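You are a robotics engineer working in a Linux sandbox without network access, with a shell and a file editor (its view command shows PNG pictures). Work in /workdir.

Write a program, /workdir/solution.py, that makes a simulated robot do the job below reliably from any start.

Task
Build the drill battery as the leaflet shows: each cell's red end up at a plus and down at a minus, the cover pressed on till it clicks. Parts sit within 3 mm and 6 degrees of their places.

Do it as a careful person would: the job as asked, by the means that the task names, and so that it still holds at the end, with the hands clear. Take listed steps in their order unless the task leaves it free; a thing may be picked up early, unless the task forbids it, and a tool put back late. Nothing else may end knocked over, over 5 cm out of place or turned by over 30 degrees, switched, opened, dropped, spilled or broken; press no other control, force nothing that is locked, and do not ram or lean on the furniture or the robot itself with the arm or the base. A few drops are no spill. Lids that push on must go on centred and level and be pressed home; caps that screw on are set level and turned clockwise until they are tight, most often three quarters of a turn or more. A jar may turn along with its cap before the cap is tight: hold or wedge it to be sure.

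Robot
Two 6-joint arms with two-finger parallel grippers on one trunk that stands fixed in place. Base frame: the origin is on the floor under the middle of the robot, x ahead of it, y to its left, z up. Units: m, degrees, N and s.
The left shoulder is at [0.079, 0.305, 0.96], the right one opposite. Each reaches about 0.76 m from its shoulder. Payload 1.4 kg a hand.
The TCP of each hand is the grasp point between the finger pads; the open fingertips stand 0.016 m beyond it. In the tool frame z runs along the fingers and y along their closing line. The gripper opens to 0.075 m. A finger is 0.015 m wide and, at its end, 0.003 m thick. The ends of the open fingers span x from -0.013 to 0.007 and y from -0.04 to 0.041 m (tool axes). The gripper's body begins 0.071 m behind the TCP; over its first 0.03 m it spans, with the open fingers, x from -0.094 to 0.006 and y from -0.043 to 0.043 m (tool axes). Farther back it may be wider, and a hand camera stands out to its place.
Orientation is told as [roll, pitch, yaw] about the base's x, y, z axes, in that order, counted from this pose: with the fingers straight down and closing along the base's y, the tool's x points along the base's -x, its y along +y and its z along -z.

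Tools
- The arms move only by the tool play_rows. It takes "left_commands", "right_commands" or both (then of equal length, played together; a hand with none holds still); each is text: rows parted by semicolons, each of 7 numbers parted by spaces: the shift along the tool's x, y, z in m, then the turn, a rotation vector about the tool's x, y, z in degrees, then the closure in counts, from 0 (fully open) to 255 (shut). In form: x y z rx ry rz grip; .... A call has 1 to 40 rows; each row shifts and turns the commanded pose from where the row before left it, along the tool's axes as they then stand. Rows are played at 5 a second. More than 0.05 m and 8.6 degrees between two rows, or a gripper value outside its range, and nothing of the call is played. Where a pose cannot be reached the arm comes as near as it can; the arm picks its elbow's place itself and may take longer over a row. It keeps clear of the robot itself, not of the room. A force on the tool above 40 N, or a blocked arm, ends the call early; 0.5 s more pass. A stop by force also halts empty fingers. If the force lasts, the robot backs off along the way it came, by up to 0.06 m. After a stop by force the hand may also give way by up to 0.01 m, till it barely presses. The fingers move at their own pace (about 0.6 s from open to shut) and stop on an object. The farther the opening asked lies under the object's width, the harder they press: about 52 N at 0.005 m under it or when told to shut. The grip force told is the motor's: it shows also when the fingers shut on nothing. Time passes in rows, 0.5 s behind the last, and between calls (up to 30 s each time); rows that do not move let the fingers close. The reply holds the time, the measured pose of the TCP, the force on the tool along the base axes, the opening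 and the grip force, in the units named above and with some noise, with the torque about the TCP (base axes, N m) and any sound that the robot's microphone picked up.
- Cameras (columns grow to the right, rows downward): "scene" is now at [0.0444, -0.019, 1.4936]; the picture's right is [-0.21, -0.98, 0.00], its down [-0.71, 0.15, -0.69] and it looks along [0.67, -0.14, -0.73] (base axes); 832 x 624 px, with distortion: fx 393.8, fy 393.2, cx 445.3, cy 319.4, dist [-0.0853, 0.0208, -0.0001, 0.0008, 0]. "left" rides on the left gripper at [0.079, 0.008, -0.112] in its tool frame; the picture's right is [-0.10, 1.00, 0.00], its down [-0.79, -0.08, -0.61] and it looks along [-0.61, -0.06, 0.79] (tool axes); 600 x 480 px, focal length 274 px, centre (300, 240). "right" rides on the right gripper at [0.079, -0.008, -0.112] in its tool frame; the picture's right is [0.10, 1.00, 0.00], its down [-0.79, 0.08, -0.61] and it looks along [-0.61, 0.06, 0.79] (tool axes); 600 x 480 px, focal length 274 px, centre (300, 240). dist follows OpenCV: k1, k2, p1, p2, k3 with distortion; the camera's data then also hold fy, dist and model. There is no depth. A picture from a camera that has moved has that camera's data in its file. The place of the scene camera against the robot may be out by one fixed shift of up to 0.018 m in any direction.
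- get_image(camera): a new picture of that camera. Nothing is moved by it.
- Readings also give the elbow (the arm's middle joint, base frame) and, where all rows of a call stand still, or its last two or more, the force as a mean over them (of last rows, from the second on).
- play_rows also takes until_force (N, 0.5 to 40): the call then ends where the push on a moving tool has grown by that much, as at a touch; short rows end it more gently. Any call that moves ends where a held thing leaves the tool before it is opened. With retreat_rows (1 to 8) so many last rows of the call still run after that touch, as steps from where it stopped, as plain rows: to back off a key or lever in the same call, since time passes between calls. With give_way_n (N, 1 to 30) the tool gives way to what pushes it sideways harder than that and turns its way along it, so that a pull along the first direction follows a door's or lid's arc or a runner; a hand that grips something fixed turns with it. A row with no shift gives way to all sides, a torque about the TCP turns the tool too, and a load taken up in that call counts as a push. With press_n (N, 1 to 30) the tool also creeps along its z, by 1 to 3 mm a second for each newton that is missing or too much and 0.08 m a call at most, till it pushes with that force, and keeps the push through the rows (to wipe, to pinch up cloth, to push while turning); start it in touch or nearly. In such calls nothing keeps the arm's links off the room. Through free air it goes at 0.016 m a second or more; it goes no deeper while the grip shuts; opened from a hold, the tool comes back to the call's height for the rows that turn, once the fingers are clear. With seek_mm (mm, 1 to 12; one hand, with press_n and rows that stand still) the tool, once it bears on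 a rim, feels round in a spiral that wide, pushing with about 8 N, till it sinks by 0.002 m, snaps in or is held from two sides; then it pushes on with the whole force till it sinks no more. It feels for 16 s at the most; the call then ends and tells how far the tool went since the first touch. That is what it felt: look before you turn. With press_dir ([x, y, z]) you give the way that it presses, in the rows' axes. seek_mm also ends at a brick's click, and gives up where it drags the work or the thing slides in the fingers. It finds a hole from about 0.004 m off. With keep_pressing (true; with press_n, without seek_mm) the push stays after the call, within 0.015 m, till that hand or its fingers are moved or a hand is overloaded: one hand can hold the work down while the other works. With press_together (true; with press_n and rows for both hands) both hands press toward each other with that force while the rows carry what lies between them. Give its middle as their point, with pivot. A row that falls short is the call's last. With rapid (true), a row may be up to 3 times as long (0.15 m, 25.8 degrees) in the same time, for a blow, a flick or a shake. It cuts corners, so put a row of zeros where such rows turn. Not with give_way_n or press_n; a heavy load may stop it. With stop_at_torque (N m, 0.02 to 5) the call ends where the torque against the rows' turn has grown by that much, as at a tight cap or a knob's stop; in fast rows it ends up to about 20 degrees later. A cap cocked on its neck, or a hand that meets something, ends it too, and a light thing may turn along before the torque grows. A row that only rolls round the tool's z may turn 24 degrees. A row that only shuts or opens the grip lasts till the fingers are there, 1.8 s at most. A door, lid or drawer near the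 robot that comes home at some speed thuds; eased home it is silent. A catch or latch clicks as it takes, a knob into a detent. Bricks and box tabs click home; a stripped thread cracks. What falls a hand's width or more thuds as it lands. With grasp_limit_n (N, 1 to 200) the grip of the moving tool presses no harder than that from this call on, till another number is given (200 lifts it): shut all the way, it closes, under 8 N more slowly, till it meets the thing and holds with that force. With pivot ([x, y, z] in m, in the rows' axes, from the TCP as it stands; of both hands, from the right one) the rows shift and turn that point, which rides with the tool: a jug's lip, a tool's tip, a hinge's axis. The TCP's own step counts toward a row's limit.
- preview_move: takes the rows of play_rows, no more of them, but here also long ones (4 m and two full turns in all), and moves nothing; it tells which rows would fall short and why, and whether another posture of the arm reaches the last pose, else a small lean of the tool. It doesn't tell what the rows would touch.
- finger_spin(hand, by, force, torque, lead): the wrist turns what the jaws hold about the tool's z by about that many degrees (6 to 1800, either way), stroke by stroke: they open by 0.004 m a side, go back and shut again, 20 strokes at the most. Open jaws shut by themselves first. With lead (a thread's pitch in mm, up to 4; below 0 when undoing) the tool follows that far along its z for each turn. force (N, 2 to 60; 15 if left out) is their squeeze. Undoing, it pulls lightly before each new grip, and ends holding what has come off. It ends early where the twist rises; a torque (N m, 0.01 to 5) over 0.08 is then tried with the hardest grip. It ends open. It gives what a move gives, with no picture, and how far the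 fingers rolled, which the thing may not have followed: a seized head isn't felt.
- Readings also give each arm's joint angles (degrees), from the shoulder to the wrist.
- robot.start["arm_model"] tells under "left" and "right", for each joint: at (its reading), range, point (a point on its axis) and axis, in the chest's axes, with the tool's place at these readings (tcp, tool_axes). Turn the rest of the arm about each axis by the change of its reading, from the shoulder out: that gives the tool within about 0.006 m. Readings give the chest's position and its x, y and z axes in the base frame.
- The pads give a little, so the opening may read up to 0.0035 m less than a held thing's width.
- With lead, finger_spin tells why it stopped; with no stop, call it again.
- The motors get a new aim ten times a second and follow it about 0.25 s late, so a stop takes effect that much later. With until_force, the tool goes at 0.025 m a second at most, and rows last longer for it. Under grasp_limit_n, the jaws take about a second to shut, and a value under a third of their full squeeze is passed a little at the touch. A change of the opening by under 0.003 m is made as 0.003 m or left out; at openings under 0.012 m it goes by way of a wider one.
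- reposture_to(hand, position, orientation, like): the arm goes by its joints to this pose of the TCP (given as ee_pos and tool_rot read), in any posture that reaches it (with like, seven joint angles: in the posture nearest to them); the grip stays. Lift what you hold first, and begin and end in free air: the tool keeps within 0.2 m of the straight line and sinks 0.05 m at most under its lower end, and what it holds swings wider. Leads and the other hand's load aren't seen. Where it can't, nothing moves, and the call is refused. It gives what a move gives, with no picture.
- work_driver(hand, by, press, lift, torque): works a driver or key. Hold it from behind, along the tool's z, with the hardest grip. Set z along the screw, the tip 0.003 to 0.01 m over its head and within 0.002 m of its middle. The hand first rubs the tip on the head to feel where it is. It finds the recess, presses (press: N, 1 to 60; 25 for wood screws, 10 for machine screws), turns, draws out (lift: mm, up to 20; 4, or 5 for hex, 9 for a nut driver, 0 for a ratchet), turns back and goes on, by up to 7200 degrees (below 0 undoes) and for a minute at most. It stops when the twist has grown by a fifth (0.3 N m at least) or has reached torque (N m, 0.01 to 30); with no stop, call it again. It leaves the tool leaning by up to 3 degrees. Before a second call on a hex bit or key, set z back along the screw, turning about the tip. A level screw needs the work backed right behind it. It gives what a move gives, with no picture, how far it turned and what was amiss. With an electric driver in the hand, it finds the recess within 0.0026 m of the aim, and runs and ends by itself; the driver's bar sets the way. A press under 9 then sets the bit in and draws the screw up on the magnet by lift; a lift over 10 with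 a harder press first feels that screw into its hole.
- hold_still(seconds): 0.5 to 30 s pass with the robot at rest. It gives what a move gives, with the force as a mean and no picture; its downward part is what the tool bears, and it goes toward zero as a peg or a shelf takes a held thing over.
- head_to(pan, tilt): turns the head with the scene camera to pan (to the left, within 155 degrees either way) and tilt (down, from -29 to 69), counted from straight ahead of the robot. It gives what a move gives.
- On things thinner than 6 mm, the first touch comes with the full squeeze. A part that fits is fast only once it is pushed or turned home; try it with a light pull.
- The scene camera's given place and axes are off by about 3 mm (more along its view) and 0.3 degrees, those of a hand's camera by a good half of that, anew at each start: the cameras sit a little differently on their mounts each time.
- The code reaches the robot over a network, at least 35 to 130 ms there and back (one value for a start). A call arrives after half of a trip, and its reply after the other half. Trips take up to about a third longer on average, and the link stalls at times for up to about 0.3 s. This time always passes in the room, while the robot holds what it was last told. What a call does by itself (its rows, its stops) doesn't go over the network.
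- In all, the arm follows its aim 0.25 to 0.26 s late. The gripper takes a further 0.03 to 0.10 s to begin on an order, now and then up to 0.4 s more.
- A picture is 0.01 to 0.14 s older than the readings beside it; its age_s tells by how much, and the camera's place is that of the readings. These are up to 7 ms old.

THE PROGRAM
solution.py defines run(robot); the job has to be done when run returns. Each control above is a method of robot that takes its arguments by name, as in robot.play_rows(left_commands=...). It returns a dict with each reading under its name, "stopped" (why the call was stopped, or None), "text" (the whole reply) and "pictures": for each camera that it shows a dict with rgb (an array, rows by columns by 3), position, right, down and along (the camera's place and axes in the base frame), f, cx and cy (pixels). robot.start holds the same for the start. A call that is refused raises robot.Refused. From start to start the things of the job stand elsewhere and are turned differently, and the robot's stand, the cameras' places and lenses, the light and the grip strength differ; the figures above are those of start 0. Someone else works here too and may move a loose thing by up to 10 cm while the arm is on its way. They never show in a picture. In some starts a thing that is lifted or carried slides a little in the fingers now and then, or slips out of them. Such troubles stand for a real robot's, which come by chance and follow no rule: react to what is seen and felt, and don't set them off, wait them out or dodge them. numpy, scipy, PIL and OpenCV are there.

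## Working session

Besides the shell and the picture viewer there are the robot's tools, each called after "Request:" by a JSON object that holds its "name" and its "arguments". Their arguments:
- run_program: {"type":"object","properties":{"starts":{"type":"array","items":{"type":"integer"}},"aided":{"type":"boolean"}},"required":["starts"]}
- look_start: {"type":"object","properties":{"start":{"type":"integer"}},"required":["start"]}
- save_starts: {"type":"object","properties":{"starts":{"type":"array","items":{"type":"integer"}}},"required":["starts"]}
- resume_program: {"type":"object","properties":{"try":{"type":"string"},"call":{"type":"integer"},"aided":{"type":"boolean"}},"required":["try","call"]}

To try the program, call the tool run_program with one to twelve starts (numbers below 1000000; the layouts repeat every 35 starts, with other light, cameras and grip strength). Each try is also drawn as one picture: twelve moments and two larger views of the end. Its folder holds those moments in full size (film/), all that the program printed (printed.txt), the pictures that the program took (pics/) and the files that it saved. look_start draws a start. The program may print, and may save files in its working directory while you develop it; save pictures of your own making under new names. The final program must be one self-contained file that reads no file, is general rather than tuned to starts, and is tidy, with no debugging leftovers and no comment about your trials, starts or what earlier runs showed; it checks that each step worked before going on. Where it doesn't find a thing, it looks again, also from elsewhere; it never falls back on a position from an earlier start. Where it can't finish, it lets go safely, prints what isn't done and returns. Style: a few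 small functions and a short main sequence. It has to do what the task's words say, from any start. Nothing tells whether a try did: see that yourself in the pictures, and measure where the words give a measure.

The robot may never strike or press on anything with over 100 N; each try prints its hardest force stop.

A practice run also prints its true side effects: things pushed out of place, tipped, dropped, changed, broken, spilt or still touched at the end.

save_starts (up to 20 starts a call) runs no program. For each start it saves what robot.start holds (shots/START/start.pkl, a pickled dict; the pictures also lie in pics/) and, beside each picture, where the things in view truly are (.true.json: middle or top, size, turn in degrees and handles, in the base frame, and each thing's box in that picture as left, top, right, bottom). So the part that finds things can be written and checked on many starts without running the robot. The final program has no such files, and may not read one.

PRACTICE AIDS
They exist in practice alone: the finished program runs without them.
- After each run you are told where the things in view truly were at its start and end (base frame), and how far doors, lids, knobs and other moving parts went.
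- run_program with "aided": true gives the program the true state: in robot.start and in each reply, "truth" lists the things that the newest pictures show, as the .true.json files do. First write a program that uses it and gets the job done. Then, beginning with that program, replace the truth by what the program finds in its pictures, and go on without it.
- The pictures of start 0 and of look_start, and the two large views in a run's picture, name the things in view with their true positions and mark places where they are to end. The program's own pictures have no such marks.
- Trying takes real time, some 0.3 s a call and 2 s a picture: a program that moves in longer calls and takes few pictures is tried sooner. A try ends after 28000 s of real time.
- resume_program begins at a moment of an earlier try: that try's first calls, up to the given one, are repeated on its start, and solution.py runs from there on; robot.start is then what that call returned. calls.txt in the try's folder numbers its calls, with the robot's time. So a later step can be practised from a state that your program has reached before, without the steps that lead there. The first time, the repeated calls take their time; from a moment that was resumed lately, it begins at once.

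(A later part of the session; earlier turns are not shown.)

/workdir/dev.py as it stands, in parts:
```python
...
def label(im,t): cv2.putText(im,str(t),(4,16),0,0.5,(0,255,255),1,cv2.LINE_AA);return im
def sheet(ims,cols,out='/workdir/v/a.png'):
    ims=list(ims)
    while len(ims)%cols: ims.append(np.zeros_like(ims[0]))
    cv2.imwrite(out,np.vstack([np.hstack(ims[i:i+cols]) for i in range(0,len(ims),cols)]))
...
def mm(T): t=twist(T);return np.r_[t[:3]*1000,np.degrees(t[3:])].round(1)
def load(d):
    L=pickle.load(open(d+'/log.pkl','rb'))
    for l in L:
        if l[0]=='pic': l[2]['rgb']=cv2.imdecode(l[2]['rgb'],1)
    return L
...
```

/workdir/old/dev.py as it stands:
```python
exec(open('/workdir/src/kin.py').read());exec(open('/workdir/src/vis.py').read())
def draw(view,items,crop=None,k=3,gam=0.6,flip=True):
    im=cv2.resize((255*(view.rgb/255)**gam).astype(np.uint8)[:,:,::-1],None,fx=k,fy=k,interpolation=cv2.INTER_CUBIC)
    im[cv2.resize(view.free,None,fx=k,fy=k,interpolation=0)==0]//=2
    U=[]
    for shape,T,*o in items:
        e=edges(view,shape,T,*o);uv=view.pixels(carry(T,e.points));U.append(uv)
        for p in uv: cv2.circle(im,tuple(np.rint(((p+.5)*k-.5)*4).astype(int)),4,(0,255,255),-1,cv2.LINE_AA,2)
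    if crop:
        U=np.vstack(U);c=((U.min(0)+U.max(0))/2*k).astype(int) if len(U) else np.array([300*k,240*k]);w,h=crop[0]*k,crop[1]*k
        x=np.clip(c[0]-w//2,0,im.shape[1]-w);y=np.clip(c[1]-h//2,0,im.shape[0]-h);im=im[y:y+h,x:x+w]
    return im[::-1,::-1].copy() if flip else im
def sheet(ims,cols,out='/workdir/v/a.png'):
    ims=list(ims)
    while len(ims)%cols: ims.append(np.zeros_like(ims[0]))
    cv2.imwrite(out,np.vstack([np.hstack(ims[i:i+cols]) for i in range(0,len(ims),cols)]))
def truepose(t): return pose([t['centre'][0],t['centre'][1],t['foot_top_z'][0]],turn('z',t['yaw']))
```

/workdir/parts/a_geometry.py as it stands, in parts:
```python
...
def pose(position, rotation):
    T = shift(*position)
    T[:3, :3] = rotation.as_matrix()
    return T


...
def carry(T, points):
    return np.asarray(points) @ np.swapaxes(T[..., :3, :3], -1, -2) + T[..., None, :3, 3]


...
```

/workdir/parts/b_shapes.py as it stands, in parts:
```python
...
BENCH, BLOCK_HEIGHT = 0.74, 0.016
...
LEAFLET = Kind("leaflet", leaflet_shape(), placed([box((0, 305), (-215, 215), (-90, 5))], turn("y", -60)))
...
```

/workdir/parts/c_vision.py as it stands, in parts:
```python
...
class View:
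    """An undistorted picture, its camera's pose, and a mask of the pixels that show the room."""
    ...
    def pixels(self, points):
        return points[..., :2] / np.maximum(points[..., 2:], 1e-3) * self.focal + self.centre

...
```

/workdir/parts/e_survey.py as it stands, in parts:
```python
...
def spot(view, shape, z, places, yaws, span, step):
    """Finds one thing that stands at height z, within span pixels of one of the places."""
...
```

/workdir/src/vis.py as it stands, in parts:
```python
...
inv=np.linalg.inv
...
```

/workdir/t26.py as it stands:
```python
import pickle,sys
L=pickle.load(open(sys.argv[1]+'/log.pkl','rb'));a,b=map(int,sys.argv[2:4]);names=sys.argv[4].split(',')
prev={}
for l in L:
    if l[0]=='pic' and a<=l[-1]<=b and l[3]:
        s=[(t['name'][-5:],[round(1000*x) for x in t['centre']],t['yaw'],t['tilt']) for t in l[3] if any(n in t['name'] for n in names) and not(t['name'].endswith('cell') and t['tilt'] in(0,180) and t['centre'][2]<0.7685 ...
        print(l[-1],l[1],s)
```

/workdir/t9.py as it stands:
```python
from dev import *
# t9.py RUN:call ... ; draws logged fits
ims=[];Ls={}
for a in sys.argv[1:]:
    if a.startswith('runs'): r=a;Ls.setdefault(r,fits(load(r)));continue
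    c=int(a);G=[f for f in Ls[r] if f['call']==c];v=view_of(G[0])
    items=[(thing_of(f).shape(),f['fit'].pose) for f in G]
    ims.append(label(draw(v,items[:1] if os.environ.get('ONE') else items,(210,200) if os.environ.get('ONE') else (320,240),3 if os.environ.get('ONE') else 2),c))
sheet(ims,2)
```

```bash
cd /workdir && awk -F'[][ ]' '$2>=355 && $2<=372' runs/018_start3/notes.txt | cut -c1-170; echo ...;  awk -F'[][ ]' '$2>=455 && $2<=700' runs/018_start3/notes.txt | grep -v -E "travel|chart|survey|rough" | cut -c1-170 | head -150
```

```text
[356 576] held d down 0.53 [ 0.   0.   0.  -0.1 -0.1 -0. ]
[356 576] rough 0.80
[356 576] sight case 0.59 [-1.  -3.6  0.7 -0.1 -0.  -0.4]
[356 576] aim [-2.3  1.7 -2.5 -0.5  0.7  3.8]
[357 578] dip [-3.9  1.2 39.6 -0.5  0.9  3.8]
[358 580] edge 0.043 OK [-3.4  0.7 33.1 -0.5  1.   3.8] [0.3, 0.8, 3.3]
[359 580] held d down 0.46 [ 0.1  0.  -0.   0.1  0.1  0. ]
[359 580] wide 0.5923967957496643 0.5987392663955688 [-1.3  1.6  0.   0.3  0.3  1. ]
[359 580] rough 0.60
[359 580] sight case 0.56 [-1.   0.8 -0.9  0.2  0.3  0.2]
[359 580] aim [-3.   0.3  3.1 -0.6  1.4  3.6]
[364 587] held d down 0.35 [-0.   0.1 -0.1  0.1 -0.1  0. ]
[364 587] wide 0.5360023379325867 0.48425793647766113 [ 4.  -0.  -0.   0.1  0.1  3.5]
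[364 587] rough 0.50
[364 587] sight case 0.00 [ 0.4 -0.2  0.9 -0.  -0.1 -0.1]
[364 587] SETBACK the case is not where it was
[365 592] travel right arch 0 gap 0.035 [-50.  -5. 103.  72.  90.   0.]
[368 599] chart case 0.78 [546.9 -98.2 743.    0.    0.   46.7]
[368 599] chart link board 0.88 [422.3 162.9 740.    0.    0.   80.3]
[368 599] chart cover 0.81 [774.9 132.  740.    0.    0.    8.6]
[368 599] survey 0 [('case', [547.0, -98.0]), (' board', [422.0, 163.0]), ('cover', [775.0, 132.0]), ('eaflet', [693.0, -59.0]), ('mat', [567.0, -60.0]), ('end up', [749.
[368 599] travel right arch 0 gap 0.027 [ 10.  41.  80.  40.  49. -57.]
[370 614] held d down 0.57 [ 0.   0.8  0.3  0.5  0.  -0. ]
[370 614] rough 0.82
[370 614] sight case 0.63 [-1.3 -0.3 -2.2  0.6  0.1 -1.6]
[372 616] held d down 0.46 [ 0.  -0.1 -0.   0.2 -0.1  0. ]
[372 616] rough 0.86
[372 616] sight case 0.64 [-0.2 -0.1 -0.2 -0.  -0.  -0. ]
[372 616] aim [-2.9 -4.1  2.8  0.1  0.5  0.4]
...
[455 758] reach [-0.4  0.2 -0.6  0.1  0.   0. ]
[455 758] grasp [-0.4  0.2 -0.6  0.1  0.   0. ]
[456 759] width 0.0211
[458 761] held d down 0.59 [ 0.4  0.2 -1.2  0.   0.1 -0. ]
[460 768] held d down 0.56 [ 0.  -0.1 -0.1 -0.1  0.1 -0. ]
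[460 768] sight case 0.60 [-0.3  3.3 -0.8  1.4 -0.1 -0.2]
[462 771] held d down 0.52 [ 0.  -0.   0.  -0.1  0.1  0. ]
[462 771] sight case 0.53 [-0.1 -0.4 -0.1 -0.   0.  -0. ]
[462 771] aim [-0.3  1.3  0.5  0.2  0.5 -0.1]
[463 773] dip [-1.   2.7 39.4  0.3  0.7  0. ]
[464 774] edge 0.043 OK [-2.4  3.8 31.7  0.6  0.8  0.1] [-2.6, 2.8, 2.5]
[465 774] held d down 0.47 [ 0.1 -0.1  0.1 -0.   0.  -0. ]
[465 774] sight case 0.53 [ 1.2 -0.1 -0.  -0.1 -0.   0.2]
[465 774] aim [-3.   3.8  1.1  0.9  1.3 -0.1]
[469 779] held d down 0.33 [-0.  -0.  -0.2 -0.  -0.  -0. ]
[469 779] sight case 0.55 [-0.3  0.3 -0.  -0.1 -0.  -0.1]
[469 779] aim [-0.4  0.  -2.1 -0.2  0.8  0.5]
[470 781] dip [-0.9 -0.3 26.  -0.4  0.7  0.4]
[471 782] edge 0.0258 BLOCKED [ 0.8 -0.8 24.4 -0.5  0.3  0.6] [1.1, -1.8, 5.2]
[473 784] swung 0.35 against 0.25
[473 784] held d down 0.35 [-13.5   0.1   0.5   0.   21.7  -0. ]
[473 784] sight case 0.55 [-0.7 -0.9  0.9 -0.  -0.  -0. ]
[473 784] aim [-13.3   2.   -6.4   0.2  22.1   0.2]
[474 784] SETBACK row 6 steps farther than a row can; nothing moved
[480 815] swung 0.47 against 0.24
[480 815] held d down 0.47 [ 11.9   0.1   4.2   0.  -19.6   0. ]
[480 815] sight case 0.49 [-2.4 -2.2 -1.6  0.1  0.4 -0.1]
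[482 819] held d down 0.59 [-0.1 -0.   0.   0.1  0.1  0. ]
[482 819] sight case 0.53 [-0.4 -0.7 -0.7  0.1 -0.1 -0.6]
[482 819] aim [-2.1  2.3  1.3  0.3  0.1  0.8]
[484 821] held d down 0.59 [-0.   0.  -0.   0.1  0.1  0. ]
[484 821] sight case 0.54 [ 2.1  0.1  0.6  0.  -0.   0.4]
[484 821] aim [-1.8 -1.6 -0.8 -0.2 -0.3 -0. ]
[485 824] dip [-0.9 -1.8 42.7 -0.2 -0.5 -0.2]
[486 825] edge 0.043 OK [-2.6 -2.5 35.1 -0.3 -0.1 -0.2] [2.0, -0.7, 3.5]
[488 826] held d down 0.28 [-0.   0.1  0.1 -0.  -0.  -0. ]
[488 826] sight case 0.56 [-1.6  0.3 -0.8  0.  -0.  -0.3]
[488 826] aim [-4.   1.5 -2.   0.   0.7  0.7]
[491 830] held d down 0.36 [-0.  -0.1 -0.  -0.1 -0.1 -0. ]
[491 830] sight case 0.54 [-0.1 -0.1  0.8  0.  -0.   0.2]
[491 830] aim [-0.2 -0.3  0.5 -0.1 -0.4 -0.5]
[492 832] dip [-0.3 -0.1 30.2 -0.1 -0.7 -0.5]
[493 834] edge 0.0258 BLOCKED [-0.5 -0.5 23.1 -0.1 -0.6 -0.5] [-2.9, 1.0, 6.6]
[495 835] held d down 0.31 [-0. -0.  0. -0. -0. -0.]
[495 835] sight case 0.53 [ 0.5 -0.3 -0.  -0.  -0.  -0.3]
[495 835] aim [-0.9  1.3 -3.9 -0.  -0.2  0.2]
[499 839] held d down 0.31 [-0.  0.  0. -0. -0.  0.]
[499 839] sight case 0.54 [-0.6 -0.3  0.1 -0.   0.  -0.1]
[499 839] aim [-0.9  0.9 -2.8 -0.5 -0.2  0.6]
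[501 842] held d down 0.35 [-0. -0.  0. -0. -0. -0.]
[501 842] sight case 0.54 [ 0.   0.5 -1.   0.  -0.   0.1]
[501 842] aim [-0.3 -0.6 -2.1 -0.1 -0.3 -0.8]
[502 844] dip [-2.  -0.6 21.  -0.2 -0.1 -0.9]
[503 845] edge 0.0258 OK [-2.1 -0.7 17.8 -0.2 -0.1 -0.8] [-0.4, 0.3, 3.7]
[506 848] sight case 0.53 [ 0.4 -0.8  0.8 -0.2 -0.1  0.4]
[506 848] inspect d down [0.72 0.53 0.48]
[506 848] == take cell with its red end up right cost 3.0 0.022 tilt 40 [634.5 -23.5 742.    0.    0.   30. ] [590.8 -75.4 761.9  -0.2   0.1   1.2]
[509 864] free 0.72 against 0.11, lean 88
[509 864] sight end up 0.72 [-27.3   1.5   9.6 -40.   83.9 -54.2]
[511 872] sight end up 0.71 [ 0.9 -1.4  1.  -0.  -0.4  0. ]
[511 872] == take cell with its red end up right cost 5.7 0.022 tilt 130 [611.6 -36.9 752.4 -16.4  87.1  16.9] [521.3 -52.7 754.2 -93.3  38.7  80.1]
[513 878] sight end up 0.57 [-1.2  0.9 -3.7 -0.3  0.8 -0. ]
[515 880] free 0.33 against 0.22, lean 132
[515 880] sight end up 0.22 [-1.6  2.4  1.1 -0.8  2.8  0. ]
[515 880] SETBACK the cell with its red end up is not where it was
[519 892] == take cell with its red end up right cost 1.7 0.022 tilt 40 [635.8 -25.2 742.    0.    0.   45. ] [ 594.2 -168.2  743.     0.     0.    44.9]
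[521 910] free 0.80 against 0.09, lean 86
[521 910] sight end up 0.80 [-24.3  12.2   7.9  72.9  52.2  46.8]
[523 919] sight end up 0.79 [-0.9  1.6  0.7  1.2  0.3  0. ]
[523 919] == take cell with its red end up right cost 6.7 0.022 tilt 130 [610.8 -34.2 751.6 -20.   85.5  11.1] [521.2 -51.7 754.2 -93.3  38.8  80.1]
[525 926] sight end up 0.87 [-0.9 -1.5 -2.1 -1.7  0.9 -0. ]
[527 928] free 0.24 against 0.01, lean 110
[527 928] sight end up 0.01 [-0.2  0.1  0.1 -0.1 -0.1  0. ]
[527 928] SETBACK the cell with its red end up is not where it was
[531 941] == take cell with its red end up right cost 1.8 0.022 tilt 40 [636.2 -25.2 742.    0.    0.   45. ] [ 593.3 -169.7  743.     0.     0.    44.8]
[533 958] free 0.81 against 0.08, lean 87
[533 958] sight end up 0.81 [-24.5  12.7   7.9  -4.5  89.5 -44.7]
[533 958] == take cell with its red end up right cost 8.0 0.022 tilt 120 [609.9 -33.5 749.9 -15.6  85.5  15.1] [565.9  24.9 754.2 -75.6  58.2  58. ]
[535 968] sight end up 0.73 [-2.1 -2.5 -0.9 -1.5  2.5  0. ]
[537 970] sight end up 0.91 [ 0.2 -1.  -1.1 -3.   0.4  0. ]
[538 971] reach [-3.2 -2.3 -3.4  0.7 -0.1  0.1]
[541 974] grasp [-2.9 -0.6  0.2  0.3 -0.4  0.2]
[542 975] width 0.0212
[544 978] held end up 0.34 [ 0.1 -0.3  1.3  0.  -0.   0. ]
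[546 982] held end up 0.48 [-0.2 -0.2 -0.9  0.  -0.4 -0. ]
[549 988] set down [-2.   0.  -2.5  0.1  0.  -0.1]
[551 991] == take cell with its red end up left cost 3.8 0.022 tilt 50 [565.4  22.4 756.1 -69.2  69.3  69. ] [509.7 -34.4 743.    0.    0.  -45.2]
[554 1010] sight end up 0.74 [12.6 -1.  -6.6  1.3  4.5  0. ]
[556 1011] sight end up 0.70 [ 9.8  0.1  0.  -0.1  0.1 -0. ]
[557 1013] reach [ 15.   -4.3 -16.4   0.3   0.1  -0.9]
[557 1013] grasp [ 15.   -4.3 -16.4   0.3   0.1  -0.9]
[558 1015] width 0.0
[559 1016] SETBACK the fingers missed the cell with its red end up
[563 1026] == take cell with its red end up left cost 4.9 0.022 tilt 130 [566.4  30.7 785.   46.6 173.9  -0. ] [522.3  67.  754.2  36.5 -88.2  58.1]
[565 1045] free 0.61 against 0.10, lean 89
[565 1045] sight end up 0.61 [-13.3 -12.2  33.9 -95.4 -25.  -67.9]
[565 1045] == take cell with its red end up left cost 5.0 0.022 tilt 50 [571.8  13.5 751.1 -67.9  69.6  70.1] [511.5 -32.6 743.    0.    0.  -45.1]
[567 1060] sight end up 0.72 [11.   4.9  2.9  1.2  1.1 -0. ]
[569 1062] sight end up 0.67 [ 7.5  0.2 -0.6 -0.1  1.7 -0. ]
[570 1064] reach [ 11.4  -5.  -13.3   0.4   0.7  -0.3]
[570 1064] grasp [ 11.4  -5.  -13.3   0.4   0.7  -0.3]
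[571 1065] width 0.0
[572 1066] SETBACK the fingers missed the cell with its red end up
[576 1076] == take cell with its red end up left cost 4.9 0.022 tilt 130 [565.   26.3 785.   68.9 166.3  -0. ] [ 499.8   28.5  754.2  -86.6  -66.4 -100.9]
[578 1097] free 0.56 against 0.08, lean 90
[578 1097] sight end up 0.56 [-12.8  -5.7  32.3 -97.7  -0.3 -67.8]
[578 1097] == take cell with its red end up left cost 5.5 0.022 tilt 50 [570.   13.2 752.7 -67.9  70.4  69. ] [510.5 -33.9 743.    0.    0.  -45. ]
[580 1112] sight end up 0.71 [10.4  3.4  3.6  0.4  0.4 -0. ]
[582 1114] sight end up 0.69 [ 7.5 -0.1 -1.  -0.3  2.2  0. ]
[583 1116] reach [ 12.8  -3.8 -14.2   0.2   1.   -0.4]
[583 1116] grasp [ 12.8  -3.8 -14.2   0.2   1.   -0.4]
[584 1117] width 0.0
[585 1118] SETBACK the fingers missed the cell with its red end up
[589 1129] == take cell with its red end up left cost 4.9 0.022 tilt 130 [566.5  26.3 785.   68.9 166.3  -0. ] [ 499.9   29.3  754.2  -86.7  -66.4 -100.9]
[591 1147] free 0.56 against 0.07, lean 90
[591 1147] sight end up 0.56 [-11.4  -7.   32.4 -97.5  -0.  -67.3]
[591 1147] == take cell with its red end up left cost 5.4 0.022 tilt 40 [569.6  13.3 752.6 -70.9 -67.6 -69.3] [ 510.7   47.9  743.    -0.    -0.  -135.1]
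[593 1157] free 0.53 against 0.47, lean 62
[593 1157] sight end up 0.47 [-3.5 -1.4 -2.8  0.7 -0.1 -0. ]
[595 1161] free 0.62 against 0.35, lean 68
[595 1161] sight end up 0.62 [-22.7  -6.7 -13.5  -7.2  22.3  -0.2]
[595 1161] == take cell with its red end up left cost 3.8 0.022 tilt 15 [560.6  -2.9 743.  -53.8 -57.3 -96. ] [510.6  20.9 743.    0.    0.   74.9]
[597 1169] free 0.43 against 0.45, lean 54
[597 1169] sight end up 0.45 [-24.9 -11.2 -10.   -3.2   9.6  -0. ]
[599 1173] free 0.52 against 0.13, lean 90
[599 1173] sight end up 0.52 [ -0.5   9.1  17.1  15.9 -29.1   0.1]
[599 1173] == take cell with its red end up left cost 5.4 0.022 tilt 40 [566.4  10.6 751.  -70.1 -68.3 -69.4] [ 510.7   47.9  743.    -0.    -0.  -135.1]
[601 1182] free 0.50 against 0.44, lean 62
[601 1182] sight end up 0.44 [-1.1  1.9 -0.6 -0.1 -0.1  0. ]
[603 1185] free 0.62 against 0.35, lean 70
[603 1185] sight end up 0.62 [-22.2  -8.1 -14.3  -8.4  20.2   0.1]
[603 1185] == take cell with its red end up left cost 3.7 0.022 tilt 20 [559.6  -4.2 743.7 -56.1 -58.7 -96.2] [ 510.7   47.9  743.    -0.    -0.  -135.1]
[605 1193] free 0.46 against 0.28, lean 55
[605 1193] sight end up 0.46 [-33.8 -11.  -22.1   2.7  16.2   0.9]
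[605 1193] == take cell with its red end up left cost 2.5 0.022 tilt 5 [554.8 -12.2 738.7 -44.1 -42.2 -84.8] [510.7  47.9 743.    0.    0.   74.9]
[607 1202] free 0.47 against 0.05, lean 90
[607 1202] sight end up 0.47 [ -3.4  12.2  26.7   1.4 -35.3   1.4]
[607 1202] == take cell with its red end up left cost 5.4 0.022 tilt 40 [568.1  11.1 751.2 -70.6 -68.4 -69.2] [ 510.7   47.9  743.    -0.    -0.  -135.1]
[609 1210] free 0.45 against 0.45, lean 90
[609 1210] sight end up 0.45 [-2.1 -0.1 -0.4 -0.   0.1  0. ]
[611 1214] free 0.63 against 0.35, lean 75
[611 1214] sight end up 0.63 [-19.5  -6.5 -16.   -7.9  15.6   1.3]
[611 1214] == take cell with its red end up left cost 4.4 0.022 tilt 25 [560.9  -5.3 745.4 -59.8 -62.  -92.9] [ 510.6   20.9  743.    -0.    -0.  -135.1]
[613 1222] free 0.42 against 0.49, lean 54
[613 1222] sight end up 0.49 [ -0.4   3.3  17.8  11.6 -12.8  -0. ]
[613 1222] SETBACK the cell with its red end up cannot be fetched
[617 1235] == take cell with its red end up left cost 4.9 0.022 tilt 130 [566.4  34.5 785.   46.6 173.9  -0. ] [ 498.4   29.8  754.2  -86.7  -66.4 -100.9]
[619 1252] free 0.62 against 0.14, lean 89
[619 1252] sight end up 0.62 [-16.8 -15.4  34.9 -90.7 -58.3 -93.3]
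[619 1252] == take cell with its red end up left cost 6.3 0.022 tilt 40 [573.2  12.8 750.5 -65.7 -72.  -74. ] [509.1  21.4 743.    0.    0.   89.9]
```

```bash
cd /workdir && python t9.py runs/018_start3 364 469 515 527 554 556 593 595 && python t26.py runs/018_start3 505 600 cell | cut -c1-200 | awk 'NR%3==0'
```

```text
511 right [(' cell', [618, -36, 754], -69.0, 90), ('block', [543, 195, 748], -90.0, 0), ('block', [515, -341, 748], -99.0, 0)]
519 scene [(' cell', [618, -36, 754], -69.0, 90)]
525 right [(' cell', [618, -36, 754], -69.0, 90), ('block', [543, 195, 748], -90.0, 0), ('block', [515, -341, 748], -99.0, 0)]
533 right [(' cell', [618, -36, 754], -69.0, 90), ('block', [543, 195, 748], -90.0, 0), ('block', [515, -341, 748], -99.0, 0)]
544 right [(' cell', [599, -44, 773], -69.0, 95), ('block', [543, 195, 748], -90.0, 0), ('block', [515, -341, 748], -99.0, 0)]
556 left [(' cell', [562, 31, 754], -1.0, 90), ('block', [543, 195, 748], -90.0, 0)]
567 left [(' cell', [562, 31, 754], -1.0, 90), ('block', [561, 193, 748], -88.0, 0)]
578 left [(' cell', [562, 31, 754], -1.0, 90), ('block', [575, 192, 748], -85.0, 0)]
589 scene [(' cell', [562, 31, 754], -1.0, 90)]
595 left [(' cell', [562, 31, 754], -1.0, 90), ('block', [594, 189, 748], -83.0, 0)]
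```

View /workdir/v/a.png

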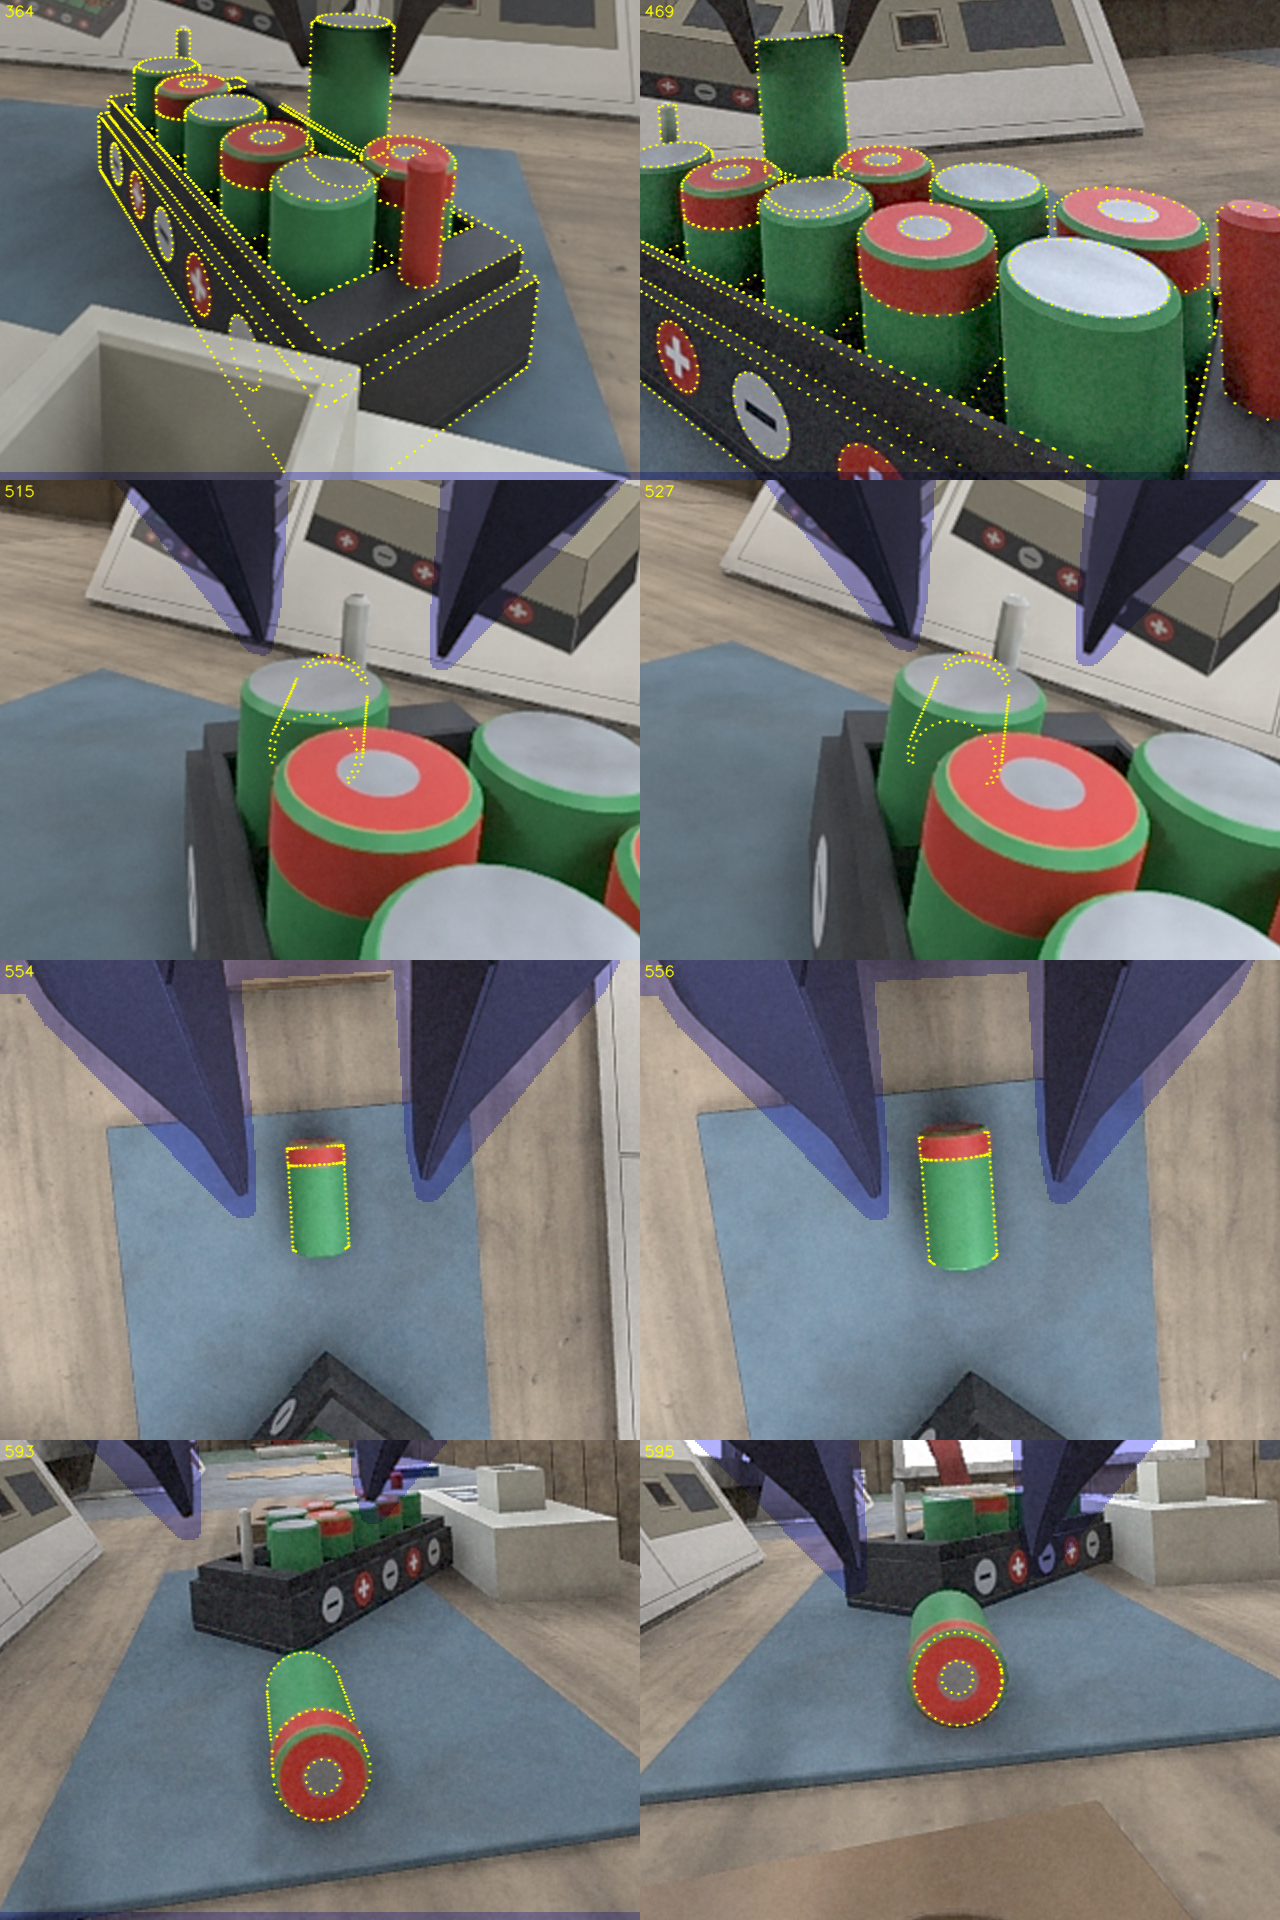

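```bash
cd /workdir && cat > t42.py <<'E'
from dev import *
ims=[]
for a in sys.argv[1:]:
    if a.startswith('runs'): L=load(a);continue
    l=[l for l in L if l[0]=='pic' and l[-1]==int(a)][0];v=View(l[2])
    im=(255*(v.rgb/255)**0.6).astype(np.uint8)[:,:,::-1]
    ims.append(label(im[60:460].copy(),a))
    print(a,[(t['name'][-6:],[round(1000*x) for x in t['centre']],t['yaw'],t['size']) for t in l[3] or [] if t['name'] in('cell block','battery cover','leaflet')])
sheet(ims,2)
E
python t42.py runs/018_start3 19 368 4 38
```

```text
19 [(' cover', [420, -153, 770], -95.0, [0.154, 0.06, 0.06])]
368 [(' cover', [420, -153, 770], -95.0, [0.154, 0.06, 0.06]), (' block', [515, -341, 748], -99.0, [0.16, 0.11, 0.016])]
4 [(' cover', [420, -153, 770], -95.0, [0.154, 0.06, 0.06])]
38 [(' cover', [420, -153, 770], -95.0, [0.154, 0.06, 0.06]), (' block', [515, -341, 748], -99.0, [0.16, 0.11, 0.016])]
```

View /workdir/v/a.png

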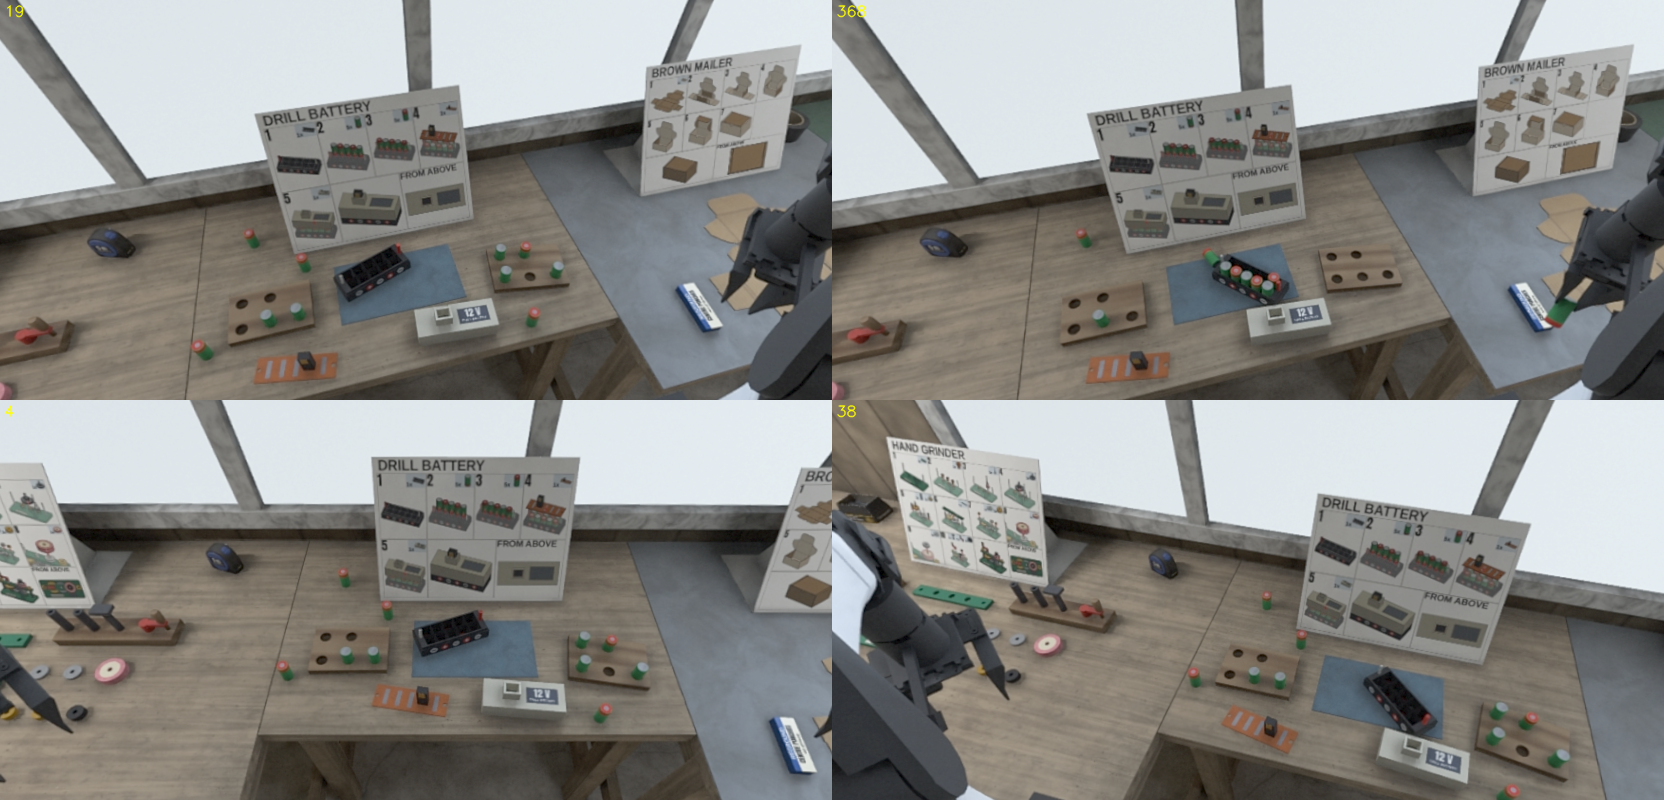

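```bash
cd /workdir && cat > heads.py <<'E'
from dev import *
out=[]
for r in sorted(glob.glob('runs/0*')):
    if not os.path.exists(r+'/log.pkl'): continue
    try: L=pickle.load(open(r+'/log.pkl','rb'))
    except Exception as e: print(r,e);continue
    n=0
    for l in L:
        if l[0]=='pic' and l[1]=='scene' and l[3]:
            p=dict(l[2]);p['rgb']=cv2.imdecode(p['rgb'],1) if p['rgb'].ndim<3 else p['rgb'];n+=1
            out.append((r[5:],l[-1],p,l[3]))
    print(r,n,end='; ')
pickle.dump(out,open('v/heads.pkl','wb'));print(len(out))
E
python heads.py; cat x_survey.py; python - <<'E'
import pickle
H=pickle.load(open('/workdir/v/heads.pkl','rb'))
print(H[0][3][0]); print(set(t['name'] for h in H for t in h[3] if 'leaf' in t['name'] or 'mat' in t['name'] or 'block' in t['name']))
E
```

```text
def run(robot):
    arms=[Arm(robot,s) for s in('left','right')]
    for a in arms:
        k=(1-np.cos(np.linspace(0,np.pi,14)[1:]))/2
        a.follow(a.q+np.outer(k,PARKED-a.q));note(a.side,a.q-PARKED,a.tool()[:3,3])
    robot.head_to(pan=0,tilt=56)
    robot.get_image(camera='scene')
    robot.head_to(pan=0,tilt=66)
    robot.get_image(camera='scene')Traceback (most recent call last):
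  File "/workdir/heads.py", line 9, in <module>
    if l[0]=='pic' and l[1]=='scene' and l[3]:
       ~^^^
KeyError: 0
Traceback (most recent call last):
  File "<stdin>", line 2, in <module>
FileNotFoundError: [Errno 2] No such file or directory: '/workdir/v/heads.pkl'
```

```bash
cd /workdir && sed -i "s/if l\[0\]=='pic' and/if isinstance(l,tuple) and isinstance(l[0],str) and l[0]=='pic' and/" heads.py && python heads.py; python - <<'E'
import pickle
H=pickle.load(open('/workdir/v/heads.pkl','rb'))
print(H[0][3][0]); print(set(t['name'] for h in H for t in h[3] if 'leaf' in t['name'] or 'mat' in t['name'] or 'block' in t['name']))
E
ls shots | tr '\n' ' '
```

```text
runs/003_start0 0; runs/005_start18 0; runs/007_start18 0; runs/008_start0 2; runs/008_start1 2; runs/008_start2 2; runs/008_start3 2; runs/008_start4 2; runs/008_start5 2; runs/008_start6 2; runs/008_start7 2; runs/008_start8 2; runs/008_start9 2; runs/009_start11 2; runs/009_start13 2; runs/009_start14 2; runs/009_start15 2; runs/009_start17 2; runs/009_start18 2; runs/009_start19 2; runs/010_start8 Ran out of input
runs/011_start8 1; runs/012_start3 0; runs/012_start8 0; runs/013_start8 0; runs/014_start18 2; runs/014_start2 2; runs/014_start5 1; runs/014_start8 2; runs/015_start17 3; runs/016_start0 2; runs/016_start1 4; runs/016_start10 39; runs/016_start11 3; runs/016_start13 2; runs/016_start17 20; runs/016_start18 7; runs/016_start3 9; runs/016_start4 3; runs/016_start6 2; runs/016_start7 2; runs/016_start9 7; runs/017_start10 1; runs/017_start17 1; runs/017_start18 1; runs/017_start3 1; runs/018_start17 3; runs/018_start3 17; runs/019_start3 0; 169
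{'name': 'battery case', 'centre': [0.506, -0.1, 0.771], 'size': [0.154, 0.06, 0.056], 'yaw': 85.0, 'tilt': 0, 'foot_top_z': [0.743, 0.799]}
{'peg block', 'cell block'}
0 1 10 11 12 13 14 15 16 17 18 19 2 3 4 5 6 7 8 9 
```

```bash
cd /workdir && cat > t43.py <<'E'
from dev import *
H=pickle.load(open('v/heads.pkl','rb'));seen=set();ims=[]
for r,c,p,T in H:
    k=int(r.split('start')[1])
    if k in seen or not r.startswith(('008','009','016_start10')): continue
    seen.add(k);v=View(p)
    places=[(x,0) for x in np.arange(0.45,0.8,0.06)]
    f=spot(v,LEAFLET.shape,BENCH,places,[0],130,4)
    x,y=f.pose[:2,3]
    print(k,'%.2f'%f.score,mm(f.pose)[[0,1,5]],[(np.round(1000*(np.array(t['centre'][:2])-[x,y])).tolist(),t['yaw']) for t in T if t['name']=='cell block'])
    u,w=v.pixels(carry(inv(v.pose),[(x-.15,y,0.75)]))[0].astype(int)
    im=(255*(v.rgb/255)**0.6).astype(np.uint8)[:,:,::-1];im=np.pad(im,((100,100),(250,250),(0,0)))
    ims.append(label(im[w+100-70:w+100+80,u+250-220:u+250+220].copy(),k))
sheet(ims,3)
E
python t43.py
```

```text
0 0.59 [701.7 -80.9  -0.6] []
1 0.57 [624.5 -44.6  -2.4] []
2 0.54 [639.9  -0.    0. ] []
3 0.56 [690.4 -57.7   0.2] []
4 0.55 [623.  -71.7  -0.8] []
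5 0.58 [ 539.5 -108.7   -0.3] []
6 0.59 [639.3  57.2  -0.4] []
7 0.55 [576.1  25.6  -1.5] []
8 0.55 [617.8 -73.1  -0.6] [([-135.0, -278.0], -91.0)]
9 0.54 [620.1 -16.5  -0.8] []
11 0.57 [690.  -17.3  -0.8] []
13 0.56 [632.7  94.9  -1.1] []
14 0.55 [ 537.5 -166.6   -1.1] [([-138.0, -237.0], -87.0)]
15 0.58 [519.6  14.8   1.2] []
17 0.57 [682.6 102.6  -1.1] []
18 0.55 [537.3 -39.5  -2.3] []
19 0.53 [ 623.5 -147.4   -1.2] []
10 0.52 [679.6  46.6  -0.9] []
```

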